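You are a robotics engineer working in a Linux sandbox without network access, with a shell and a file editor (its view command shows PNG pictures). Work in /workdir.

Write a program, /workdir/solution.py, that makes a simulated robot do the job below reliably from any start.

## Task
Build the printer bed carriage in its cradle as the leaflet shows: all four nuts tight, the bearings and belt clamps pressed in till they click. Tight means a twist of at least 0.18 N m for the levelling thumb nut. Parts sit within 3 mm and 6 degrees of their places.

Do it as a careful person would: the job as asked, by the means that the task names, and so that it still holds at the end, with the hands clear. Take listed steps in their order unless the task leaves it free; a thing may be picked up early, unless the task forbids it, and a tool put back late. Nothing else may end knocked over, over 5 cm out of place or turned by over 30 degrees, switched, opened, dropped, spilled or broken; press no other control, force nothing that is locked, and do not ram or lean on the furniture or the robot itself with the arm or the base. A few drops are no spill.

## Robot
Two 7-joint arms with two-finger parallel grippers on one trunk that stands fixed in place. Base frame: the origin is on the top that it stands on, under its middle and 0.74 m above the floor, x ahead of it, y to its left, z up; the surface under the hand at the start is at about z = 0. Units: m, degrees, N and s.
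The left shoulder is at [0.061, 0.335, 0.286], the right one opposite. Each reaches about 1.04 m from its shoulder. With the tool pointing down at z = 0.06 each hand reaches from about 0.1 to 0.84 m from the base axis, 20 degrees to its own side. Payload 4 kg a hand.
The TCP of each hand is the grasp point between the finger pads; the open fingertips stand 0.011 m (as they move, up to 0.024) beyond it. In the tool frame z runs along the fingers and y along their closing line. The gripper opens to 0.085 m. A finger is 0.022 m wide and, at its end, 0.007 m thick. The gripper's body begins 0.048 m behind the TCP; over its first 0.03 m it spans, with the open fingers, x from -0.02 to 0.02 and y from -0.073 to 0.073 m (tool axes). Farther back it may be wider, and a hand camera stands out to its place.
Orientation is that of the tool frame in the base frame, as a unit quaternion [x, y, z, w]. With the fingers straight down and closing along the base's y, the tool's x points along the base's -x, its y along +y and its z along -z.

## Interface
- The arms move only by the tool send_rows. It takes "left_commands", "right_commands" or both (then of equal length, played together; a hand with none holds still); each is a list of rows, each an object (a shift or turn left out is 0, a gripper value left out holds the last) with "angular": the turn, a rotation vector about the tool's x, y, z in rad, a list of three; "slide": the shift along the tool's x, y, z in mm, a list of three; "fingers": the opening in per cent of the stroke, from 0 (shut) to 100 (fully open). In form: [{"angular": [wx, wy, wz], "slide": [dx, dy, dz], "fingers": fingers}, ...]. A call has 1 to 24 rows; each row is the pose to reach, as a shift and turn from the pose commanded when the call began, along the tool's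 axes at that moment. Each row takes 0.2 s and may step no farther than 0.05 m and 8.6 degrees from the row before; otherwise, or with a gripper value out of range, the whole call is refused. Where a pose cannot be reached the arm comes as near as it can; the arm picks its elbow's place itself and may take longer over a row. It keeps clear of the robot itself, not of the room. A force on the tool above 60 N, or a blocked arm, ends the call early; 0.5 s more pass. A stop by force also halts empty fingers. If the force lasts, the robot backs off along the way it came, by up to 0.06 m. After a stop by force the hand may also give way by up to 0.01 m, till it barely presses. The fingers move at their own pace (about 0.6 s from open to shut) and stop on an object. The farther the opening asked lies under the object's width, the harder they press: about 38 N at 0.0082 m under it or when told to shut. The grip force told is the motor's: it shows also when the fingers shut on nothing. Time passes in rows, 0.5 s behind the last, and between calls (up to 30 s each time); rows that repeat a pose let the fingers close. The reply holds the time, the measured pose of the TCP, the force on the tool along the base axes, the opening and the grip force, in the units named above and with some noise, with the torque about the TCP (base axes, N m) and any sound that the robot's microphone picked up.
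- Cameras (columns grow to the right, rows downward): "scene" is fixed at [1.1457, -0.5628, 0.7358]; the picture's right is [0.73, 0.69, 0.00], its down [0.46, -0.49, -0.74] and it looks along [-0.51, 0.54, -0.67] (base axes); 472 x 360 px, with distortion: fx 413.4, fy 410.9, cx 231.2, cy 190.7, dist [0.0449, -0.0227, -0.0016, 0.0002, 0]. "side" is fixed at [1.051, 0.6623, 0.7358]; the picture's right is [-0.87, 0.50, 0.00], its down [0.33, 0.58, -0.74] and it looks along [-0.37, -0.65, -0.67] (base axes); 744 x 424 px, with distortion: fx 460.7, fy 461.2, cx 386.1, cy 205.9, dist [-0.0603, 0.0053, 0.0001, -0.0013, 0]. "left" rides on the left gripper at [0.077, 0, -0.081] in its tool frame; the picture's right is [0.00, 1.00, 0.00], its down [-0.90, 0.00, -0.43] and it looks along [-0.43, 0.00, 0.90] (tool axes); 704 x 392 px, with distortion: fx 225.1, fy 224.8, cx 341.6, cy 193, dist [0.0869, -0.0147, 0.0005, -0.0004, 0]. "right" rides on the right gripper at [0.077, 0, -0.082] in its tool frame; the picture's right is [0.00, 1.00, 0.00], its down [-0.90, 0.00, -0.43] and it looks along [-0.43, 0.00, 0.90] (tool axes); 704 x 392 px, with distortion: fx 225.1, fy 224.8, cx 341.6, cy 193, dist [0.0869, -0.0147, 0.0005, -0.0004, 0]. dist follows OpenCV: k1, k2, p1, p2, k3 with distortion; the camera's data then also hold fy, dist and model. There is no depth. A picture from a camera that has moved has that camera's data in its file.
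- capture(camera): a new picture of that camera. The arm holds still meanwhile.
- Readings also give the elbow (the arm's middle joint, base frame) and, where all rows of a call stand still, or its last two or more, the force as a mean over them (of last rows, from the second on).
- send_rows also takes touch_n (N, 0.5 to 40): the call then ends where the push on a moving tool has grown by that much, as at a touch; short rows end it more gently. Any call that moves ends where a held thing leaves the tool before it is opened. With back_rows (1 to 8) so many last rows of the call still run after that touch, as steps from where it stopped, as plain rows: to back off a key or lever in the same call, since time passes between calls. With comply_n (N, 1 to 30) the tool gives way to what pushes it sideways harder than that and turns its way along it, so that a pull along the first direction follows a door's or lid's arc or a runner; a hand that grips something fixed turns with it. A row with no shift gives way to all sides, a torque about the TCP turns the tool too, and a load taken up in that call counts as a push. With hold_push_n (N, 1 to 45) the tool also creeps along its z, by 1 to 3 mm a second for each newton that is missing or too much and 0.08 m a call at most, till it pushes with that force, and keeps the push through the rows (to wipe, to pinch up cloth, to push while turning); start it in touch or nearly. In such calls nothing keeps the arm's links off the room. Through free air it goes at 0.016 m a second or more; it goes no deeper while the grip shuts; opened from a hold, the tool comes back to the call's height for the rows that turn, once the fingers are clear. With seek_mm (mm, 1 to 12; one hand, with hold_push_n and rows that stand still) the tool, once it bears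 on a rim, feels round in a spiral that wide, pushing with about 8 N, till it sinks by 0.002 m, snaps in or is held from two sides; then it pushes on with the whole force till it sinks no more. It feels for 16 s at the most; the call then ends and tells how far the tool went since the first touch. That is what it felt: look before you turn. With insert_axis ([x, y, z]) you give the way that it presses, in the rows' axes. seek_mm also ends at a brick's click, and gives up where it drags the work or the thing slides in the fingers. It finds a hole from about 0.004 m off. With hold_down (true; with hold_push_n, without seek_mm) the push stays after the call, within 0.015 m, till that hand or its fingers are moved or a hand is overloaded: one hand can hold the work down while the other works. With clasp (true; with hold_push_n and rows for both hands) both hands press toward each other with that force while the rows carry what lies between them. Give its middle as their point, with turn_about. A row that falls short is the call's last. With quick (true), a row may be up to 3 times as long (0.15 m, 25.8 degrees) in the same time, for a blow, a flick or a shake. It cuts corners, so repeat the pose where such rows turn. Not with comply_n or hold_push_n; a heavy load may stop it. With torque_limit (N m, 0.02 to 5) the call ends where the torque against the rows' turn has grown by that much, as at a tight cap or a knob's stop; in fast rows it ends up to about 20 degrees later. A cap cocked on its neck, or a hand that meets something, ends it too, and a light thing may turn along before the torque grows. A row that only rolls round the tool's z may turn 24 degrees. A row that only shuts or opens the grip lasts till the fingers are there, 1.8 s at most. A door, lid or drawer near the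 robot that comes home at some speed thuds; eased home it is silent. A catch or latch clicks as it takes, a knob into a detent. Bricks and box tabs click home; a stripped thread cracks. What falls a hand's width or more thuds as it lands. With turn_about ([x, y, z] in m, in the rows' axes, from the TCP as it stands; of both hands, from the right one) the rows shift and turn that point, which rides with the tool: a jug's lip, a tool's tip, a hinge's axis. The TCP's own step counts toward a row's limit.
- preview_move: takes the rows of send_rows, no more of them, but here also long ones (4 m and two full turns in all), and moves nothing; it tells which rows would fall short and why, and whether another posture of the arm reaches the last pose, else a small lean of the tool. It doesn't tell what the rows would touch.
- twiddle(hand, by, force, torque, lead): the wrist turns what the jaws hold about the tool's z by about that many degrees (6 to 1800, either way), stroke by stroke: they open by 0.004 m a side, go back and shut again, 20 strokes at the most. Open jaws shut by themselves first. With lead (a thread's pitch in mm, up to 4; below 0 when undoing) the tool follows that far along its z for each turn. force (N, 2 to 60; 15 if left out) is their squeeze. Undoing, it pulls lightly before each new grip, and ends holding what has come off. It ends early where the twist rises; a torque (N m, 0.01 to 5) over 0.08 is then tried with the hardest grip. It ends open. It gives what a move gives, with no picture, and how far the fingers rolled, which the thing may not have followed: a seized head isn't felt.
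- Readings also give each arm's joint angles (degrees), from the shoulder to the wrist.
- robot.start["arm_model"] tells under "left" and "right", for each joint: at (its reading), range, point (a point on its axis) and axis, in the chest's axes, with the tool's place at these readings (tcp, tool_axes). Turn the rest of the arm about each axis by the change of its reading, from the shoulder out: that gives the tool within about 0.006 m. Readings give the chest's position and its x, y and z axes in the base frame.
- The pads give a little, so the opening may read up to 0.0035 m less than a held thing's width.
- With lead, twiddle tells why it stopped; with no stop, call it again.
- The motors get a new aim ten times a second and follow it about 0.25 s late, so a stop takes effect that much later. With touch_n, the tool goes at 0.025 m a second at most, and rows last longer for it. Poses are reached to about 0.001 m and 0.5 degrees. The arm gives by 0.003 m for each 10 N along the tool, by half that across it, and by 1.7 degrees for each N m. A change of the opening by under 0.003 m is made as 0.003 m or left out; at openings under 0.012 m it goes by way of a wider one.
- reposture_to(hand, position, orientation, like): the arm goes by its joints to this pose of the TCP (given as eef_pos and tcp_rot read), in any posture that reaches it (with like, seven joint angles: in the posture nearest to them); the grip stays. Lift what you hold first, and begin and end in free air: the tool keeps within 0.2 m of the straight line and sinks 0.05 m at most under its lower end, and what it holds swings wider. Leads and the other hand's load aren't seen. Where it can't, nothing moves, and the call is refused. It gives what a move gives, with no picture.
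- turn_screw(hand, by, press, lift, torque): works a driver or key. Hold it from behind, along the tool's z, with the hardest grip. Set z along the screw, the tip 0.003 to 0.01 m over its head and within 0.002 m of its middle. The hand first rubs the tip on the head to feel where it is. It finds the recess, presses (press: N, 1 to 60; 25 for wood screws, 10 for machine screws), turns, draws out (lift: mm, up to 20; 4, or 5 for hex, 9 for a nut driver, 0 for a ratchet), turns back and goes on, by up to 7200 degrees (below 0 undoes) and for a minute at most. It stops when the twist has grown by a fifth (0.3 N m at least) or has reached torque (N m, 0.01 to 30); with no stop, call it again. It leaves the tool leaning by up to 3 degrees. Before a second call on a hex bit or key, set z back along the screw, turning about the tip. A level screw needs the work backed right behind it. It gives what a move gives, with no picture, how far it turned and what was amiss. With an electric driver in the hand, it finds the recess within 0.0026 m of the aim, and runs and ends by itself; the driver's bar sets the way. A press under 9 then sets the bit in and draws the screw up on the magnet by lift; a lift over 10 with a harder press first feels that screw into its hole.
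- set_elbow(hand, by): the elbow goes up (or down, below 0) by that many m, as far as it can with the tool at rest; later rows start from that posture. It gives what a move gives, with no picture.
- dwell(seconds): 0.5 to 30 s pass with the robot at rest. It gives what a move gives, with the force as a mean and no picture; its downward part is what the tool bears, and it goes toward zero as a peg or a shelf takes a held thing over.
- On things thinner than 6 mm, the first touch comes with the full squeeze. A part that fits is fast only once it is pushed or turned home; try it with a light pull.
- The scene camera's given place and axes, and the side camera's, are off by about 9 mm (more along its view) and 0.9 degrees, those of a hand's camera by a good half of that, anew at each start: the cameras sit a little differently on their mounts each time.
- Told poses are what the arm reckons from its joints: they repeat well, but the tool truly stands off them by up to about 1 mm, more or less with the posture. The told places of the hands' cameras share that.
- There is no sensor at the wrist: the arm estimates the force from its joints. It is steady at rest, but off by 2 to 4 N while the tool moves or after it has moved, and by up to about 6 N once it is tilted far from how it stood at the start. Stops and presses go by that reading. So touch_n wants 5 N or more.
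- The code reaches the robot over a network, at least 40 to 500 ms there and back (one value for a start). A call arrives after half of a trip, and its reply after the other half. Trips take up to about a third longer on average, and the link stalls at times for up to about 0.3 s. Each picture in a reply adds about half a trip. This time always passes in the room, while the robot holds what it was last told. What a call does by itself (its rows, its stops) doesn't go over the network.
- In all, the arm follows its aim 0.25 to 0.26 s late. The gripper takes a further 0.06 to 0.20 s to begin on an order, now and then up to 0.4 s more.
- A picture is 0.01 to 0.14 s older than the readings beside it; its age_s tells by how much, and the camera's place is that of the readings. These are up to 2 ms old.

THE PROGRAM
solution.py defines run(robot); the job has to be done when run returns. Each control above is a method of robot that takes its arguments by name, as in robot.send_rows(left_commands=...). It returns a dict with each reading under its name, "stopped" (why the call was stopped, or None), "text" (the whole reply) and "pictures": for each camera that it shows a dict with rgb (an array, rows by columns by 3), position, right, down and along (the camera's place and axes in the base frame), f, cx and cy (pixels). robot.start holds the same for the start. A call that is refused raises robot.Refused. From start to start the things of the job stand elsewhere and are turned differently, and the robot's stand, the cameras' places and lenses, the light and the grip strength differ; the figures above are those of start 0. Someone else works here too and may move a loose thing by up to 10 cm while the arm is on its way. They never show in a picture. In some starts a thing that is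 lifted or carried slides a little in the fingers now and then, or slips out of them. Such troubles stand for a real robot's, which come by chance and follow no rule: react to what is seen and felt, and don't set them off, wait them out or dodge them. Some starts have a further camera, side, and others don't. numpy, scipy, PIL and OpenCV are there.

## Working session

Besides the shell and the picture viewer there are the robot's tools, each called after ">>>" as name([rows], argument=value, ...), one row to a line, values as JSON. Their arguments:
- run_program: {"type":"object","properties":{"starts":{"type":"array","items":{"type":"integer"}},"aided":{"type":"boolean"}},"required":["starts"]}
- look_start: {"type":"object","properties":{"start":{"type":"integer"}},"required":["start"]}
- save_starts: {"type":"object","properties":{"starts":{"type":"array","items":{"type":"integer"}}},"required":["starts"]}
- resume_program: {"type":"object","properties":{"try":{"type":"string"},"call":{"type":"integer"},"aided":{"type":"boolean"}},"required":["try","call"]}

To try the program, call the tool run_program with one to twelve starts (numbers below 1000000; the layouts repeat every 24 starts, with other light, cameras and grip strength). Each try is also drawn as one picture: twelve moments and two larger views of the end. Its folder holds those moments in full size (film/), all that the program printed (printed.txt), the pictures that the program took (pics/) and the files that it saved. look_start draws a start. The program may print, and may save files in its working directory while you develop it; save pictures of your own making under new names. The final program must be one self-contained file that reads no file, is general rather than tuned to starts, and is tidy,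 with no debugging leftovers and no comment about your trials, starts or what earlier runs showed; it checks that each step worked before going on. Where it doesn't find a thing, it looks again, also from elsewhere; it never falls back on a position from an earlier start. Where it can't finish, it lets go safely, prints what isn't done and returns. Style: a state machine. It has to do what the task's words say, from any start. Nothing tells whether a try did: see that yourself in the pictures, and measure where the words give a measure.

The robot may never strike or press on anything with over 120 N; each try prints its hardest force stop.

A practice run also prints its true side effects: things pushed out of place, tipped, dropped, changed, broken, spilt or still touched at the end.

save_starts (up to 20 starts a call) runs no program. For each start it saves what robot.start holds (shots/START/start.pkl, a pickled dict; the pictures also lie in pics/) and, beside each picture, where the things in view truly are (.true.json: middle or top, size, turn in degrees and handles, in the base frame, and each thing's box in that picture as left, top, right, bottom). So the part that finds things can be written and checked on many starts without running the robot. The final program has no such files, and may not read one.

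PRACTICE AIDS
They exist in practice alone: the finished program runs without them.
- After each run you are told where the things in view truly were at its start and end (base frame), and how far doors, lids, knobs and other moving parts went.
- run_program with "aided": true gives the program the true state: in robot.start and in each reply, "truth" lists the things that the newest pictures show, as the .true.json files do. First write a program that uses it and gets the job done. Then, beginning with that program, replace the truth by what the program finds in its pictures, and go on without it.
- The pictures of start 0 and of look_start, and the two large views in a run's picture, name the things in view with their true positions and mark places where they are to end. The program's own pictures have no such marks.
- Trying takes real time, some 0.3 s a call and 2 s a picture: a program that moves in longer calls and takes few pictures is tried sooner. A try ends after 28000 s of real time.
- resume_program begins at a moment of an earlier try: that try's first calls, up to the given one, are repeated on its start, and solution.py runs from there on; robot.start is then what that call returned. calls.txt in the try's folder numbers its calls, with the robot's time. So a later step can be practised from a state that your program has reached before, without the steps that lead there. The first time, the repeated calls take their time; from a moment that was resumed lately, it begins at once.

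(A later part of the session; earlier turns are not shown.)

```bash
cd /workdir && ls && wc -l src/*.py
```

```text
dev
log.txt
pics
runs
shots
solution.py
src
start0
v
  153 src/a_geometry.py
  103 src/b_robot.py
  109 src/c_view.py
  166 src/d_fit.py
  216 src/e_parts.py
  185 src/ee_find.py
  181 src/f_arm.py
  259 src/g_station.py
  118 src/h_plan.py
  203 src/i_handle.py
  257 src/j_job.py
 1950 total
```

```bash
cd /workdir && grep -n -E "TROUBLE|INSERT|INSPECT|PLAN|TIGHTEN|STOCK|state" runs/033_start167/log.txt | cut -c1-260 | head -120
```

```text
45:[56 119s] STOCK bed(702,-281,17/0) pla(702,284,9/0) res(455,-246,6/0) spr(635,-487,10/0) spr(757,76,10/0) spr(531,-167,10/0) spr(528,-249,10/0) nut(493,53,7/0) nut(466,345,7/0) nut(393,193,6/0) nut(517,125,7/0) bea(456,-66,7/0) bea(537,-301,7/0) cla(655,104
49:[56 119s] PLAN heated bed right w31 lean 0 0 from [ 701.73 -280.86   30.12] to [640.18 -31.53  40.12] last True 0.1s
72:[78 170s] INSERT heated bed -0.0 off [0.81 0.23]
87:[91 200s] INSPECT levelling spring 0.92 0.93 tilt 0 level True mid [ 530.82 -166.37   10.  ] truth ([0.531, -0.166, 0.01], 171.0, 0)
89:[91 200s] PLAN levelling spring right w12 lean 0 0 from [ 530.82 -166.37   31.6 ] to [578.17  53.59  44.6 ] last True 1.1s
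113:[113 242s] INSERT levelling spring -0.2 off [ 0.12 -0.15]
137:[138 301s] INSPECT levelling spring 0.93 0.00 0.00 L0.94 tilt 5 level False mid [780.71  -0.4   10.82] truth ([0.78, 0.001, 0.01], -180.0, 0)
139:[138 301s] PLAN levelling spring left w12 lean 23 22 from [775.74   1.88  34.62] to [ 455.   -151.     33.94] last True 1.3s
177:[174 373s] INSPECT levelling spring 0.91 0.91 0.23 tilt 0 level True mid [ 529.39 -247.34   10.  ] truth ([0.53, -0.247, 0.01], -26.0, 0)
179:[174 373s] PLAN levelling spring right w12 lean 0 0 from [ 529.39 -247.34   31.6 ] to [ 575.93 -116.14   44.6 ] last True 0.7s
206:[199 417s] INSERT levelling spring -0.5 off [-0.4   0.49]
220:[212 444s] INSPECT levelling spring 0.91 0.12 tilt 0 level True mid [ 459.94 -150.97   10.  ] truth ([0.46, -0.15, 0.01], -176.0, 0)
222:[212 444s] PLAN levelling spring left w12 lean 8 7 from [ 458.36 -150.96   32.83] to [703.13  54.51  45.83] last True 0.6s
250:[238 498s] INSERT levelling spring 0.1 off [ 0.31 -0.5 ]
266:[253 536s] INSPECT levelling spring 0.88 tilt 0 level True mid [ 633.91 -486.18   10.  ] truth ([0.635, -0.486, 0.01], 61.0, 0)
268:[253 536s] PLAN levelling spring right w12 lean 7 7 from [ 632.34 -486.25   32.83] to [ 702.95 -115.98   45.83] last True 0.7s
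281:[265 558s] TROUBLE the right arm did not arrive: stopped in row 11 (right hand): the held thing left the tool; the commanded pose is now the measured one
311:[298 632s] STOCK pla(702,284,9/0) res(454,-245,6/0) spr(681,-332,6/90) nut(393,193,6/0) nut(466,344,6/0) nut(494,53,7/0) nut(517,125,7/0) bea(537,-301,7/0) bea(455,-65,7/0) cla(655,103,8/89) cla(530,-51,8/89)
323:[307 663s] INSPECT levelling spring 0.92 tilt 90 level True mid [ 680.57 -331.83    6.  ] truth ([0.681, -0.331, 0.006], 50.0, 90)
325:[307 663s] PLAN levelling spring right w12 lean -45 45 from [ 667.32 -320.91   27.17] to [ 689.14 -102.07   40.17] last True 1.1s
347:[327 700s] TROUBLE the heated bed is not where it should be
384:[367 792s] STOCK pla(702,284,9/0) res(454,-245,6/0) spr(681,-332,6/89) nut(393,192,6/0) nut(466,345,7/0) nut(494,53,7/0) nut(517,125,7/0) bea(537,-301,7/0) bea(456,-65,7/0) cla(655,104,8/90) cla(530,-51,8/89)
396:[376 823s] INSPECT levelling spring 0.91 tilt 90 level True mid [ 681.3  -331.52    6.  ] truth ([0.682, -0.331, 0.006], 49.0, 90)
398:[376 823s] PLAN levelling spring right w12 lean -40 50 from [ 668.91 -321.02   27.92] to [ 688.62 -101.54   39.24] last True 1.1s
415:[391 855s] TROUBLE the heated bed is not where it should be
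454:[433 950s] STOCK pla(702,284,9/0) res(454,-245,6/0) spr(683,-331,6/90) nut(393,193,6/0) nut(466,344,6/0) nut(517,125,7/0) nut(494,53,7/0) bea(537,-301,8/0) bea(455,-64,7/0) cla(654,103,8/89) cla(530,-51,8/90)
466:[442 980s] INSPECT levelling spring 0.93 tilt 90 level True mid [ 682.92 -330.43    6.  ] truth ([0.684, -0.33, 0.006], 48.0, 90)
468:[442 980s] PLAN levelling spring right w12 lean 40 -50 from [ 670.75 -319.67   27.92] to [ 698.31 -138.24   39.24] last True 1.3s
486:[459 1021s] TROUBLE the right arm did not arrive: stopped in row 24 (right hand): the held thing left the tool; the commanded pose is now the measured one
516:[492 1095s] STOCK pla(702,284,9/0) res(454,-245,6/0) spr(592,-194,6/90) nut(393,193,6/0) nut(466,344,6/0) nut(517,125,7/0) nut(494,54,7/0) bea(537,-301,7/0) bea(455,-66,7/0) cla(655,103,8/89) cla(530,-51,8/89)
528:[501 1126s] INSPECT levelling spring 0.93 tilt 90 level True mid [ 592.1  -193.66    6.  ] truth ([0.593, -0.193, 0.006], 7.0, 90)
530:[501 1126s] PLAN levelling spring left w12 lean 45 -45 from [ 589.54 -176.68   27.17] to [ 683.59 -122.5    40.17] last True 1.0s
562:[531 1189s] INSERT levelling spring 0.5 off [0.25 0.26]
568:[535 1194s] PLAN carriage plate left w67 lean 8 7 from [701.78 283.84  24.23] to [638.95 -31.96  57.23] last True 0.1s
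595:[560 1240s] INSERT carriage plate 0.7 off [ 0.9  -0.33]
611:[574 1276s] INSPECT thumb nut 0.92 0.84 0.45 0.86 tilt 0 level True mid [494.1   52.92   6.5 ] truth ([0.494, 0.054, 0.007], 22.0, 0)
613:[574 1276s] PLAN thumb nut right w31 lean 7 7 from [493.71  51.53  27.35] to [ 701.9  -116.16   68.85] last True 0.3s
646:[605 1340s] INSERT thumb nut -0.2 off [ 0.31 -0.05]
736:[693 1570s] TIGHTEN right span 120 turns 7.2 twist 0 -4 7 17 -7 2 6 5 1 1 -16 0 9 17 23 28 -1 4 30 29 25 17s 41s 29s 10s 64s 17s 57 26 mean 30 |
753:[708 1612s] INSPECT thumb nut 0.92 0.81 0.63 tilt 0 level True mid [516.62 125.38   6.5 ] truth ([0.516, 0.126, 0.007], 91.0, 0)
755:[708 1612s] PLAN thumb nut left w31 lean 0 0 from [516.62 125.38  26.12] to [578.24  54.08  67.62] last True 0.3s
781:[732 1676s] INSERT thumb nut -2.5 off [ 2.52 -5.2 ]
782:[732 1676s] TROUBLE the thumb nut does not go on its stud
812:[764 1736s] STOCK res(455,-245,6/0) nut(391,192,6/0) nut(466,344,6/0) nut(517,124,7/0) bea(455,-66,7/0) bea(538,-301,7/0) cla(655,104,8/89) cla(530,-51,8/89)
828:[777 1776s] INSPECT thumb nut 0.91 0.86 tilt 0 level True mid [392.87 192.78   6.5 ] truth ([0.392, 0.193, 0.007], -62.0, 0)
830:[777 1776s] PLAN thumb nut left w31 lean 0 0 from [392.87 192.78  26.12] to [585.53  53.46  67.62] last True 0.3s
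862:[807 1826s] INSERT thumb nut -2.3 off [ 0.25 -0.44]
863:[807 1826s] TROUBLE the thumb nut does not go on its stud
890:[836 1879s] STOCK res(454,-245,6/0) nut(391,192,7/0) nut(466,344,6/0) nut(517,124,7/0) bea(455,-66,8/0) bea(537,-301,7/0) cla(655,104,8/89) cla(530,-51,8/89)
904:[847 1919s] INSPECT thumb nut 0.93 0.87 tilt 0 level True mid [465.95 344.33   6.5 ] truth ([0.465, 0.345, 0.007], -123.0, 0)
906:[847 1919s] TROUBLE no hand can turn a nut there
```

```bash
cd /workdir && sed -n 560,910p runs/033_start167/log.txt | cut -c1-230 | sed -n '1,60p;185,350p'
```

```text
[530 1188s] send_rows left 24 {'touch_n': 6} [ 681.9 -122.3   40.6] F [-0.3  2.4  2.2] T [-0.23  0.09 -0.23] w12.0 g36  
[531 1189s] send_rows left 1 {'touch_n': 6} [ 682.  -122.5   40.5] F [-1.2  3.1  5.5] T [-0.23  0.1  -0.21] w12.0 g36  
[531 1189s] INSERT levelling spring 0.5 off [0.25 0.26]
[532 1190s] send_rows left 1  [ 681.9 -122.4   40.3] F [-0.5  2.2  0.3] T [-0.24  0.1  -0.29] w20.0 g0  
[533 1193s] send_rows left 7  [ 664.5 -126.6   78.3] F [-1.5  0.6 -1.1] T [-0.01 -0.22 -0.35] w20.0 g0  
[535 1194s] view 98 left
[535 1194s] CHECKPOINT c0535 535
[535 1194s] STATE fit_part carriage plate
[535 1194s] PLAN carriage plate left w67 lean 8 7 from [701.78 283.84  24.23] to [638.95 -31.96  57.23] last True 0.1s
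[536 1196s] send_rows left 1  [ 664.3 -126.2   77.8] F [-1.2  0.5 -0.9] T [ 0.   -0.17 -0.33] w75.7 g0  
[537 1202s] send_rows left 24  [707.9 126.9  91. ] F [-0.5 -0.3  0. ] T [ 0.06 -0.03 -0.04] w75.7 g0  
[538 1206s] send_rows left 20  [698.1 283.4  70.8] F [-0.4  0.3  0.6] T [-0.1  -0.1  -0.09] w75.7 g0  
[539 1210s] reposture_to left   [698.4 283.   71.2] F [ 0.7 -0.2 -1.2] T [ 0.02  0.18 -0.05] w75.7 g0  
[541 1211s] view 99 left
[541 1211s] measure carriage plate sup 0.60 moved (-0.2 0.8 0.0 | 0.0 -0.0 -0.1) mid [702.15 284.75   9.  ] yaw -76.0 truth ([0.701, 0.286, 0.009], 104.0, 0)
[542 1214s] send_rows left 7 {'touch_n': 12} [701.7 284.6  35.8] F [1.1 0.1 0.2] T [-0.02  0.09 -0.11] w75.7 g0  
[543 1215s] send_rows left 2  [701.7 284.5  36.3] F [1.7 0.7 0.6] T [-0.12  0.24 -0.03] w75.7 g0  
[544 1216s] send_rows left 2  [701.8 284.6  36.6] F [ 0.4  1.3 -0.4] T [-0.2   0.08 -0.13] w75.7 g0  
[545 1217s] send_rows left 2  [701.4 284.6  36.1] F [ 1.3  1.4 -0.6] T [-0.24  0.26 -0.02] w75.7 g0  
[546 1218s] send_rows left 2  [700.9 284.8  36.1] F [ 0.3  1.3 -0.8] T [-0.19  0.08 -0.09] w75.7 g0  
[547 1220s] send_rows left 6 {'touch_n': 6} [701.9 284.5  24.8] F [ 0.6  2.  -0.4] T [-0.3   0.03  0.01] w75.7 g0  
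[548 1222s] send_rows left 1  [702.  284.7  24.6] F [0.3 1.2 1. ] T [0.07 0.   0.02] w67.1 g36  
[550 1223s] view 100 left
[550 1223s] sight carriage plate sup 0.78 slip (0.4 -0.0 -0.8 | -0.4 0.1 0.0) true-seat (array([-1.08,  0.2 , -0.2 ]), 0)
[551 1225s] send_rows left 4  [702.3 284.1  44.7] F [ 0.  -0.3 -2. ] T [ 0.    0.01 -0.08] w67.1 g36  
[552 1230s] send_rows left 19  [639.2 -31.8  76.7] F [-1.8  0.3 -0.9] T [-0.09 -0.28  0.05] w67.1 g36  
[554 1231s] view 101 left
[554 1231s] sight carriage plate sup 0.85 slip (-0.0 0.0 0.0 | -0.0 0.0 0.0) true-seat (array([-0.15,  1.13, -1.16]), 0)
[554 1231s] measure heated bed sup 0.85 moved (1.0 0.2 0.0 | -0.0 -0.0 -0.0) mid [640.56 -31.72  27.  ] yaw -90.4 truth ([0.64, -0.03, 0.027], 90.0, 0)
[555 1233s] send_rows left 2 {'touch_n': 12} [640.5 -31.7  70.9] F [-1.6  1.1 -1.4] T [-0.1  -0.23 -0.01] w67.1 g35  
[556 1234s] send_rows left 2  [640.2 -31.6  70.6] F [-1.6  0.8 -2.1] T [-0.11 -0.19 -0.1 ] w67.1 g35  
[557 1235s] send_rows left 2  [639.6 -32.   70.9] F [-1.1  1.  -0.9] T [-0.17 -0.2  -0.12] w67.1 g36  
[558 1236s] send_rows left 2  [640.1 -31.   71.8] F [-0.5  1.6 -1.7] T [-0.15 -0.08 -0.16] w67.1 g36  
[559 1237s] send_rows left 2  [640.1 -32.2  71.6] F [ 0.6  1.1 -1.5] T [-0.23  0.22  0.03] w67.1 g36  
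[560 1240s] send_rows left 12 {'touch_n': 6} [641.  -32.   57.5] F [-0.6  0.   1.4] T [-0.24 -0.08  0.06] w67.1 g36  
[560 1240s] INSERT carriage plate 0.7 off [ 0.9  -0.33]
[561 1242s] send_rows left 1  [640.8 -31.8  57.4] F [ 1.1  0.1 -0.5] T [-0.06  0.23 -0.03] w75.7 g0  
[562 1244s] send_rows left 7  [636.4 -31.9 102.5] F [ 0.6  0.  -0.5] T [-0.05  0.1  -0.09] w75.7 g0  
[564 1246s] view 102 left
[564 1246s] measure carriage plate sup 0.83 moved (0.7 -0.1 0.0 | -0.0 -0.0 -0.2) mid [641.3  -31.85  42.  ] yaw -90.6 truth ([0.641, -0.031, 0.042], 89.0, 0)
[564 1246s] CHECKPOINT c0564 564
[564 1246s] STATE inspect_part thumb nut
[565 1252s] send_rows left 24  [523.2  67.4  88. ] F [ 3.7 -1.   0.1] T [ 0.21  0.47 -0.21] w75.7 g0  
[566 1254s] send_rows left 7  [494.5 101.4  62.5] F [ 2.9 -2.1 -1.2] T [ 0.26  0.4  -0.2 ] w75.7 g0  
[567 1258s] reposture_to left   [494.1 100.6  63. ] F [ 0.9  0.3 -0.6] T [ 0.01  0.13 -0.09] w75.7 g0  
[569 1259s] view 103 left
[570 1265s] send_rows left 24  [433.8  82.3  75.3] F [ 1.5  0.6 -2. ] T [-0.08  0.27 -0.08] w75.7 g0  
[571 1270s] send_rows left 22  [452.6  29.8  62.6] F [-1.5  1.7 -0.6] T [-0.21 -0.08 -0.14] w75.7 g0  
[572 1275s] reposture_to left   [452.6  29.8  63.1] F [-0.3  2.  -1.2] T [-0.26 -0.03 -0.17] w75.7 g0  
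[574 1276s] view 104 left
[574 1276s] measure thumb nut sup 0.97 moved (0.0 0.0 -0.0 | -0.0 -0.0 -0.0) mid [494.1   52.92   6.5 ] yaw 74.7 truth ([0.494, 0.054, 0.007], 22.0, 0)
[574 1276s] INSPECT thumb nut 0.92 0.84 0.45 0.86 tilt 0 level True mid [494.1   52.92   6.5 ] truth ([0.494, 0.054, 0.007], 22.0, 0)
[574 1276s] STATE fit_nut thumb nut
[574 1276s] PLAN thumb nut right w31 lean 7 7 from [493.71  51.53  27.35] to [ 701.9  -116.16   68.85] last True 0.3s
[575 1283s] send_rows left 24  [463.9 479.5 276.4] F [ 2.  -0.7 -0.5] T [ 0.08  0.17 -0.15] w75.7 g0  
[576 1286s] send_rows left 8  [387.3 559.8 330. ] F [ 0.7 -0.5 -1.2] T [-0.02  0.1  -0.06] w75.7 g0  
[577 1287s] send_rows right 1  [ 387.5 -559.2  330.3] F [-1.6 -0.4  1.1] T [-0.07 -0.42  0.06] w38.7 g0  
[578 1292s] send_rows right 24  [ 569.3 -173.3  164.5] F [-1.9  2.2  0. ] T [-0.44 -0.46  0.13] w38.7 g0  
[579 1296s] send_rows right 12  [492.8  48.8  73.7] F [-4.3  0.5  1.4] T [-0.12 -0.69  0.14] w38.7 g0  
[580 1298s] reposture_to right   [492.9  48.3  74.2] F [-2.5  0.   0.6] T [-0.07 -0.57 -0.03] w38.7 g0  
[699 1590s] send_rows left 24  [525.7 195.   97.6] F [ 1.5 -1.2 -0.5] T [ 0.23  0.26 -0.18] w75.7 g0  
[700 1591s] send_rows left 3  [516.8 165.4  68.4] F [ 1.  -1.7 -0.8] T [ 0.26  0.22 -0.03] w75.7 g0  
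[701 1594s] reposture_to left   [517.1 165.7  68.4] F [ 0.8 -1.7 -1. ] T [ 0.17  0.06 -0.11] w75.7 g0  
[703 1595s] view 109 left
[704 1601s] send_rows left 24  [472.2 151.1  79.7] F [ 1.3  1.  -1.5] T [-0.12  0.11 -0.06] w75.7 g0  
[705 1606s] send_rows left 19  [475.9 101.6  62.6] F [ 0.7  1.5 -0.1] T [-0.24  0.1  -0.15] w75.7 g0  
[706 1611s] reposture_to left   [476.1 101.8  62.7] F [1.1 1.6 0.2] T [-0.32  0.23 -0.28] w75.7 g0  
[708 1612s] view 110 left
[708 1612s] measure thumb nut sup 0.98 moved (-0.0 -0.0 0.0 | -0.0 0.0 0.0) mid [516.62 125.38   6.5 ] yaw 75.0 truth ([0.516, 0.126, 0.007], 91.0, 0)
[708 1612s] INSPECT thumb nut 0.92 0.81 0.63 tilt 0 level True mid [516.62 125.38   6.5 ] truth ([0.516, 0.126, 0.007], 91.0, 0)
[708 1612s] STATE fit_nut thumb nut
[708 1612s] PLAN thumb nut left w31 lean 0 0 from [516.62 125.38  26.12] to [578.24  54.08  67.62] last True 0.3s
[709 1614s] send_rows left 1  [476.  101.8  62.6] F [1.2 1.9 0.2] T [-0.35  0.23 -0.29] w38.7 g0  
[710 1617s] send_rows left 11  [516.9 125.   73.2] F [ 1.   0.  -0.5] T [-0.1   0.12 -0.13] w38.7 g0  
[712 1619s] view 111 left
[712 1619s] measure thumb nut sup 0.87 moved (0.1 -0.3 -0.0 | 0.0 -0.0 -0.0) mid [516.76 125.12   6.5 ] yaw 75.0 truth ([0.516, 0.126, 0.007], 91.0, 0)
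[713 1621s] send_rows left 8 {'touch_n': 12} [516.6 125.6  38.1] F [ 0.3 -0.5  0.3] T [ 0.12 -0.01  0.02] w38.7 g0  
[714 1622s] send_rows left 2  [516.9 125.4  38.3] F [ 0.1  0.7 -0.6] T [-0.07 -0.01 -0.01] w38.7 g0  
[715 1625s] send_rows left 7 {'touch_n': 6} [517.1 125.1  25.9] F [-0.2 -0.4 -1.3] T [ 0.06 -0.07 -0.05] w38.7 g0  
[716 1626s] send_rows left 1  [517.2 125.1  26. ] F [-0.1 -0.4 -0.8] T [ 0.06 -0.07 -0.05] w30.7 g35  
[718 1627s] view 112 left
[718 1627s] sight thumb nut sup 0.98 slip (0.1 0.1 0.1 | -0.2 -1.0 0.0) true-seat (array([-1.18,  0.99,  0.5 ]), 1)
[719 1629s] send_rows left 4  [517.  125.2  46.1] F [-0.5 -0.2 -1.9] T [ 0.03 -0.05 -0.12] w30.7 g36  
[720 1635s] send_rows left 24  [555.5  81.9  72.6] F [ 0.6 -0.7 -1.4] T [ 0.06  0.07 -0.05] w30.7 g35  
[721 1639s] send_rows left 17  [577.9  53.6  85.5] F [ 0.3 -1.  -1.4] T [ 0.16  0.06 -0.1 ] w30.4 g36  
[722 1642s] reposture_to left   [559.5  55.8  83.4] F [-25.9   5.8   6.1] T [0.26 0.96 0.04] w30.4 g36  
[724 1644s] view 113 left
[724 1644s] sight thumb nut sup 0.88 slip (0.4 -0.1 -0.2 | 0.1 -0.0 0.0) true-seat (array([-0.7 ,  1.01, -0.13]), 4)
[725 1650s] send_rows left 24  [576.3  52.9  85.4] F [ 1.8 -0.7 -0.6] T [ 0.04  0.21 -0.06] w30.4 g35  
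[726 1651s] send_rows left 3  [578.6  54.2  85.1] F [ 1.8 -0.6 -0.9] T [ 0.03  0.2  -0.06] w30.4 g36  
[727 1653s] reposture_to left   [578.5  53.9  85.9] F [ 0.6  0.7 -0.5] T [-0.1   0.1  -0.11] w30.4 g36  
[729 1655s] view 114 left
[729 1655s] sight thumb nut sup 0.93 slip (0.9 -0.1 -0.5 | 0.1 -0.4 0.0) true-seat (array([-0.31,  1.16, -0.2 ]), 1)
[729 1655s] measure heated bed sup 0.94 moved (8.0 -0.1 0.0 | -0.0 0.0 0.4) mid [648.39 -31.64  27.  ] yaw -90.1 truth ([0.64, -0.03, 0.027], 90.0, 0)
[730 1656s] send_rows left 3 {'touch_n': 12} [585.6  53.8  74.1] F [-0.3  0.  -0.7] T [-0.04 -0.03 -0.09] w30.4 g36  
[731 1659s] send_rows left 6 {'touch_n': 6} [586.   53.3  69.8] F [-0.4 -0.1 -1.1] T [ 0.06 -0.06  0.  ] w30.4 g36 stopped in row 6 (left hand): the force on the tool changed by as much as was asked; the commanded pose now li {'st
[732 1676s] send_rows left 3 {'seek_mm': 3, 'hold_push_n': 8, 'insert_axis': [7.999864002312684e-06, 0.0019999660005781705, 0.9999980000339996]} [588.4  48.3  65. ] F [ 0.3 -0.1  8.3] T [ 0.14  0.5  -0.09] w30.4 g37  {'the left to
[732 1676s] INSERT thumb nut -2.5 off [ 2.52 -5.2 ]
[732 1676s] TROUBLE the thumb nut does not go on its stud
[732 1676s] STATE recover thumb nut
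[733 1678s] send_rows left 6  [588.5  50.3  94.9] F [ 1.6 -1.4 -1.3] T [ 0.11  0.21 -0.18] w30.4 g36  
[734 1682s] send_rows left 17  [516.1 125.2  46. ] F [ 1.5 -0.6 -2.8] T [0.07 0.24 0.05] w30.4 g36  
[735 1684s] reposture_to left   [516.5 125.1  45.8] F [ 2.8 -0.6 -1.6] T [ 0.03  0.39 -0.06] w30.4 g36  
[737 1685s] view 115 left
[737 1685s] sight thumb nut sup 0.79 slip (1.8 -0.0 -0.6 | 0.1 -3.7 0.0) true-seat (array([-0.38,  1.03,  0.6 ]), 7)
[738 1687s] send_rows left 3 {'touch_n': 12} [516.3 125.2  36. ] F [ 2.3 -0.6 -1.6] T [ 0.09  0.46 -0.01] w30.4 g36  
[739 1688s] send_rows left 2  [516.4 125.2  35.8] F [ 1.9 -1.1 -1.6] T [ 0.18  0.28 -0.1 ] w30.4 g36  
[740 1689s] send_rows left 2  [516.7 125.   36.4] F [ 1.  -1.  -2.5] T [ 0.15  0.25 -0.04] w30.4 g36  
[741 1690s] send_rows left 2  [516.7 125.1  35.7] F [ 0.  -1.6 -1.9] T [ 0.24 -0.01 -0.05] w30.4 g36  
[742 1692s] send_rows left 2  [516.7 125.2  36.4] F [ 0.3 -1.9 -1.7] T [ 0.19  0.04 -0.09] w30.4 g36  
[743 1694s] send_rows left 9 {'touch_n': 6} [516.9 124.9  26.2] F [ 0.  -0.8  3. ] T [ 0.27  0.14 -0.07] w30.4 g36  
[744 1696s] send_rows left 1  [516.8 124.9  26.2] F [ 0.9 -1.1 -1. ] T [ 0.16  0.14 -0.09] w39.3 g0  
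[745 1698s] send_rows left 7  [517.3 125.8  71.4] F [ 0.1 -1.3 -1.1] T [ 0.14  0.04 -0.09] w39.3 g0  
[745 1698s] STATE survey thumb nut
[746 1703s] send_rows left 20  [615.5 268.4 226.8] F [-0.4  1.1 -0.1] T [-0.16  0.04 -0.2 ] w39.3 g0  
[747 1704s] reposture_to left   [615.  268.4 227.2] F [0.2 1.2 0.5] T [-0.19  0.09 -0.23] w39.3 g0  
[749 1706s] view 116 left
[750 1709s] send_rows left 11  [434.8 268.7 232.2] F [ 0.5  0.8 -1. ] T [-0.13  0.05 -0.08] w39.3 g0  
[752 1710s] view 117 left
[753 1715s] send_rows left 18  [387.8 559.8 330. ] F [ 1.7 -1.5 -0.7] T [ 0.28  0.25 -0.09] w39.3 g0  
[754 1717s] reposture_to left   [387.6 559.4 329.4] F [ 1.6 -2.1  0. ] T [ 0.28  0.17 -0.13] w39.3 g0  
[755 1722s] send_rows right 19  [ 613.2 -331.2  226.4] F [-2.1 -1.1  0.9] T [ 0.09 -0.31  0.21] w47.3 g0  
[757 1723s] view 118 right
[758 1726s] send_rows right 11  [ 433.5 -331.1  232.8] F [-0.1 -0.3  1.4] T [ 0.   -0.05  0.2 ] w47.3 g0  
[759 1728s] reposture_to right   [ 433.7 -330.9  232.5] F [-0.6 -0.4  1.7] T [-0.11 -0.02  0.23] w47.3 g0  
[761 1729s] view 119 right
[762 1734s] send_rows right 19  [583.8 -31.2 226.6] F [-0.8  0.6  3.1] T [-0.25 -0.06  0.06] w47.3 g0  
[764 1736s] view 120 right
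[764 1736s] STOCK res(455,-245,6/0) nut(391,192,6/0) nut(466,344,6/0) nut(517,124,7/0) bea(455,-66,7/0) bea(538,-301,7/0) cla(655,104,8/89) cla(530,-51,8/89)
[764 1736s] TRUE  bea(454,-64,8/0) bea(538,-300,8/0) bed(640,-30,27/0) car(210,370,45/0) car(210,610,45/0) cla(529,-50,8/90) cla(654,105,8/90) lea(288,-122,133/0) nut(392,193,7/0) nut(465,345,7/0) nut(516,125,7/0) nut(704,-115,43/
[764 1736s] CHECKPOINT c0764 764
[764 1736s] STATE inspect_part thumb nut
[765 1746s] send_rows right 24  [ 469.1 -499.9  309.6] F [-0.3  1.1  2.2] T [-0.32  0.02  0.16] w47.3 g0  
[766 1749s] send_rows right 7  [ 387.4 -559.3  329.9] F [-1.9  1.4  0.3] T [-0.16 -0.22  0.11] w47.3 g0  
[767 1750s] reposture_to right   [ 387.4 -560.   329.4] F [-2.6  1.   0.8] T [-0.17 -0.36  0.04] w47.3 g0  
[768 1756s] send_rows left 24  [390.3 230.3  84.3] F [ 0.9  1.1 -0.6] T [-0.15  0.1  -0.13] w39.3 g0  
[769 1757s] send_rows left 1  [390.7 231.4  68.3] F [0.1 0.  0.5] T [0.05 0.04 0.  ] w39.3 g0  
[770 1760s] reposture_to left   [390.7 232.1  68.4] F [ 0.  -1.1 -0.3] T [ 0.13  0.02 -0.22] w39.3 g0  
[772 1761s] view 121 left
[773 1767s] send_rows left 24  [374.6 197.7  86. ] F [ 1.6 -0.6 -0.9] T [ 0.19  0.29 -0.14] w39.3 g0  
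[774 1771s] send_rows left 16  [375.  175.8  76.5] F [ 0.8 -0.8 -0.3] T [ 0.09  0.09 -0.03] w39.3 g0  
[775 1774s] reposture_to left   [375.1 175.9  76.5] F [ 0.9 -1.3 -0.8] T [ 0.04  0.09 -0.1 ] w39.3 g0  
[777 1776s] view 122 left
[777 1776s] measure thumb nut sup 0.81 moved (-0.0 0.0 0.0 | -0.0 0.0 -0.0) mid [392.87 192.78   6.5 ] yaw 59.6 truth ([0.392, 0.193, 0.007], -62.0, 0)
[777 1776s] INSPECT thumb nut 0.91 0.86 tilt 0 level True mid [392.87 192.78   6.5 ] truth ([0.392, 0.193, 0.007], -62.0, 0)
[777 1776s] STATE fit_nut thumb nut
[777 1776s] PLAN thumb nut left w31 lean 0 0 from [392.87 192.78  26.12] to [585.53  53.46  67.62] last True 0.3s
[778 1778s] send_rows left 1  [375.1 175.8  76.4] F [ 0.7 -1.  -0.5] T [ 0.    0.07 -0.1 ] w39.3 g0  
[779 1783s] send_rows left 21  [393.3 193.1  73.6] F [ 1.6 -2.1 -1.3] T [ 0.23  0.15 -0.14] w39.3 g0  
[780 1785s] reposture_to left   [392.9 193.   72.9] F [ 1.2 -1.3  0. ] T [ 0.23  0.16 -0.08] w39.3 g0  
[782 1786s] view 123 left
[782 1786s] measure thumb nut sup 0.76 moved (-0.1 -0.2 -0.0 | -0.0 -0.0 -0.0) mid [392.74 192.59   6.5 ] yaw -45.4 truth ([0.392, 0.193, 0.007], -62.0, 0)
[783 1789s] send_rows left 8 {'touch_n': 12} [392.5 193.1  37.5] F [ 1.2  0.3 -0.1] T [-0.02  0.11 -0.12] w39.3 g0  
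[784 1790s] send_rows left 2  [393.4 192.7  38.1] F [0.6 0.4 0.4] T [-0.02  0.03 -0.06] w39.3 g0  
[785 1791s] send_rows left 2  [392.6 192.7  38.8] F [ 0.6 -0.4  0.8] T [ 0.11  0.04 -0.12] w39.3 g0  
[786 1792s] send_rows left 2  [392.3 192.9  37.7] F [ 0.1 -0.4  0.9] T [ 0.1  -0.08 -0.17] w39.3 g0  
[787 1793s] send_rows left 2  [392.4 192.6  38.6] F [1.3 0.4 0.6] T [-0.05  0.17 -0.1 ] w39.3 g0  
[788 1795s] send_rows left 7 {'touch_n': 6} [392.8 192.4  25.9] F [ 1.9 -0.2  1.3] T [ 0.04  0.37 -0.1 ] w39.3 g0  
[789 1797s] send_rows left 1  [392.7 192.4  25.8] F [ 2.1 -0.2  1.2] T [ 0.04  0.39 -0.1 ] w30.4 g36  
[791 1798s] view 124 left
[791 1798s] sight thumb nut sup 0.93 slip (-0.3 -0.1 0.2 | -0.2 0.2 0.0) true-seat (array([-0.54,  0.53,  0.5 ]), 1)
[792 1800s] send_rows left 4  [392.9 192.2  46.2] F [-0.4 -0.2 -0.8] T [ 0.   -0.04 -0.11] w30.4 g36  
[793 1804s] send_rows left 16  [585.5  53.9  85. ] F [ 0.   0.4 -1.9] T [-0.17 -0.01 -0.08] w30.4 g36  
[794 1806s] reposture_to left   [585.6  52.9  85.8] F [ 0.2 -1.  -1.5] T [ 0.14  0.03 -0.02] w30.4 g36  
[796 1807s] view 125 left
[796 1807s] sight thumb nut sup 0.95 slip (0.4 0.0 0.0 | -0.1 -0.7 0.0) true-seat (array([-0.52,  0.83, -0.2 ]), 1)
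[797 1813s] send_rows left 24  [584.8  52.6  84.9] F [ 1.6 -0.8 -2.4] T [ 0.15  0.2  -0.1 ] w30.4 g35  
[798 1814s] send_rows left 2  [585.6  53.8  85.1] F [ 1.8 -0.6 -1.3] T [ 0.01  0.24 -0.11] w30.4 g36  
[799 1816s] reposture_to left   [585.9  53.3  85.8] F [ 1.5 -0.6 -1.3] T [ 0.1   0.25 -0.17] w30.4 g36  
[801 1818s] view 126 left
[801 1818s] sight thumb nut sup 0.98 slip (0.5 0.0 -0.2 | -0.1 -0.7 -0.0) true-seat (array([-0.42,  0.6 , -0.2 ]), 0)
[801 1818s] measure heated bed sup 0.60 moved (11.7 -0.0 0.0 | -0.0 0.0 0.5) mid [660.12 -31.66  27.  ] yaw -89.6 truth ([0.64, -0.03, 0.027], 91.0, 0)
[802 1820s] send_rows left 4 {'touch_n': 12} [596.5  52.8  73.4] F [ 0.8 -0.3 -1.3] T [ 0.01  0.11 -0.07] w30.4 g36  
[803 1821s] send_rows left 2  [596.2  52.6  73.6] F [ 0.5 -1.  -1.1] T [ 0.21  0.1  -0.06] w30.4 g35  
[804 1822s] send_rows left 2  [596.4  52.6  74. ] F [ 0.4  0.2 -2. ] T [-0.03  0.06 -0.07] w30.4 g36  
[805 1823s] send_rows left 2  [597.1  53.5  74.6] F [ 0.5 -0.5 -2.1] T [ 0.04  0.04 -0.11] w30.4 g35  
[806 1824s] send_rows left 2  [596.8  53.   74. ] F [ 0.5 -0.8 -2. ] T [0.06 0.01 0.03] w30.4 g36  
[807 1826s] send_rows left 6 {'touch_n': 6} [596.6  52.3  65. ] F [ 0.8 -1.  -0.8] T [ 0.19  0.1  -0.03] w30.4 g36  
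[807 1826s] INSERT thumb nut -2.3 off [ 0.25 -0.44]
[807 1826s] TROUBLE the thumb nut does not go on its stud
[807 1826s] STATE recover thumb nut
[808 1828s] send_rows left 6  [596.2  52.5 100.7] F [ 1.1  0.4 -1.2] T [ 0.02  0.17 -0.07] w30.4 g37  
[809 1832s] send_rows left 15  [392.1 193.   45.7] F [ 0.7 -1.  -0.2] T [ 0.17  0.12 -0.06] w30.4 g36  
[811 1833s] view 127 left
[811 1833s] sight thumb nut sup 0.93 slip (-0.0 0.0 -0.2 | -0.0 0.5 0.0) true-seat (array([-0.33,  1.04,  0.4 ]), 0)
[812 1835s] send_rows left 2 {'touch_n': 12} [393.  192.5  34.9] F [ 1.7 -1.1 -0.3] T [ 0.09  0.27 -0.03] w30.4 g36  
[813 1836s] send_rows left 2  [393.  192.5  35.1] F [ 1.1 -0.7  0.2] T [-0.05  0.14 -0.14] w30.4 g36  
[814 1837s] send_rows left 2  [393.2 192.   36.1] F [ 1.3 -0.2 -0.6] T [ 0.11  0.25 -0.07] w30.4 g35  
[815 1838s] send_rows left 2  [393.1 192.5  35.5] F [ 1.6 -0.5 -0.7] T [ 0.02  0.27 -0.16] w30.4 g36  
[816 1839s] send_rows left 2  [392.9 192.9  35.8] F [ 1.5 -0.7 -0.8] T [ 0.23  0.31 -0.12] w30.4 g36  
[817 1842s] send_rows left 9 {'touch_n': 6} [393.  193.   25.8] F [ 1.8 -0.1  0.7] T [0.08 0.27 0.  ] w30.4 g35 stopped in row 9 (left hand): the force on the tool changed by as much as was asked; the commanded pose now li {'stopp
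[818 1844s] send_rows left 1  [393.1 193.   25.8] F [ 1.7 -0.2  0.1] T [0.09 0.23 0.  ] w39.3 g0  
[819 1846s] send_rows left 7  [392.8 192.6  73.6] F [ 0.  -1.   0.6] T [ 0.19  0.03 -0.12] w39.3 g0  
[819 1846s] STATE survey thumb nut
[820 1850s] send_rows left 16  [614.7 268.6 226.9] F [-0.3  0.8  1.1] T [-0.12  0.12 -0.21] w39.3 g0  
[822 1851s] view 128 left
[823 1854s] send_rows left 11  [434.1 268.9 232.7] F [-1.8  1.9 -1.4] T [-0.13 -0.35 -0.2 ] w39.3 g0  
[825 1856s] view 129 left
[826 1861s] send_rows left 18  [388.6 560.1 330. ] F [ 0.3 -0.2 -1.2] T [ 0.15  0.1  -0.19] w39.3 g0  
[827 1862s] reposture_to left   [387.3 559.4 329.8] F [ 0.8  0.5 -1.3] T [-0.11  0.19 -0.22] w39.3 g0  
[828 1867s] send_rows right 19  [ 612.2 -331.8  225.5] F [ 0.  -0.3  1.4] T [0.01 0.11 0.27] w47.3 g0  
[830 1868s] view 130 right
[831 1872s] send_rows right 11  [ 434.1 -330.8  232.8] F [-1.8  1.1  0.9] T [-0.12 -0.2   0.05] w47.3 g0  
[833 1873s] view 131 right
[834 1878s] send_rows right 19  [583.9 -30.9 227.2] F [-1.  -1.4  2.2] T [-0.03 -0.22  0.39] w47.3 g0  
[836 1879s] view 132 right
[836 1879s] STOCK res(454,-245,6/0) nut(391,192,7/0) nut(466,344,6/0) nut(517,124,7/0) bea(455,-66,8/0) bea(537,-301,7/0) cla(655,104,8/89) cla(530,-51,8/89)
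[836 1879s] TRUE  bea(454,-64,8/0) bea(538,-300,8/0) bed(640,-30,27/0) car(210,370,45/0) car(210,610,45/0) cla(529,-50,8/90) cla(654,105,8/90) lea(288,-122,133/0) nut(392,194,7/0) nut(465,345,7/0) nut(516,125,7/0) nut(704,-115,43/
[836 1879s] CHECKPOINT c0836 836
[836 1879s] STATE inspect_part thumb nut
[837 1891s] send_rows right 24  [ 469.  -499.5  309.8] F [-1.9  0.3 -0.6] T [-0.26 -0.33  0.  ] w47.3 g0  
[838 1893s] send_rows right 7  [ 386.8 -559.9  328.7] F [-3.3  0.4 -0.1] T [-0.11 -0.46  0.06] w47.3 g0  
[839 1899s] send_rows left 23  [446.  378.3  67.8] F [ 2.7 -0.6 -0.8] T [ 0.16  0.37 -0.14] w39.3 g0  
[840 1901s] reposture_to left   [446.5 378.8  69. ] F [-0.6 -1.2 -2.6] T [-0.03 -0.04 -0.1 ] w39.3 g0  
[842 1902s] view 133 left
[843 1909s] send_rows left 24  [429.3 334.1  83.1] F [ 1.   0.6 -0.8] T [-0.15  0.15 -0.08] w39.3 g0  
[844 1914s] send_rows left 22  [455.3 304.7  68.2] F [ 0.8  0.4 -0.6] T [-0.06  0.06 -0.07] w39.3 g0  
[845 1918s] reposture_to left   [456.2 304.6  69.1] F [ 0.5  0.8 -1.4] T [-0.12  0.04 -0.03] w39.3 g0  
[847 1919s] view 134 left
[847 1919s] measure thumb nut sup 0.97 moved (-0.0 -0.0 0.0 | -0.0 0.0 0.0) mid [465.95 344.33   6.5 ] yaw 1.0 truth ([0.465, 0.345, 0.007], -123.0, 0)
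[847 1919s] INSPECT thumb nut 0.93 0.87 tilt 0 level True mid [465.95 344.33   6.5 ] truth ([0.465, 0.345, 0.007], -123.0, 0)
[847 1919s] STATE fit_nut thumb nut
[847 1919s] TROUBLE no hand can turn a nut there
[847 1919s] too many
[847 1919s] END rss 365 cpu 92
```

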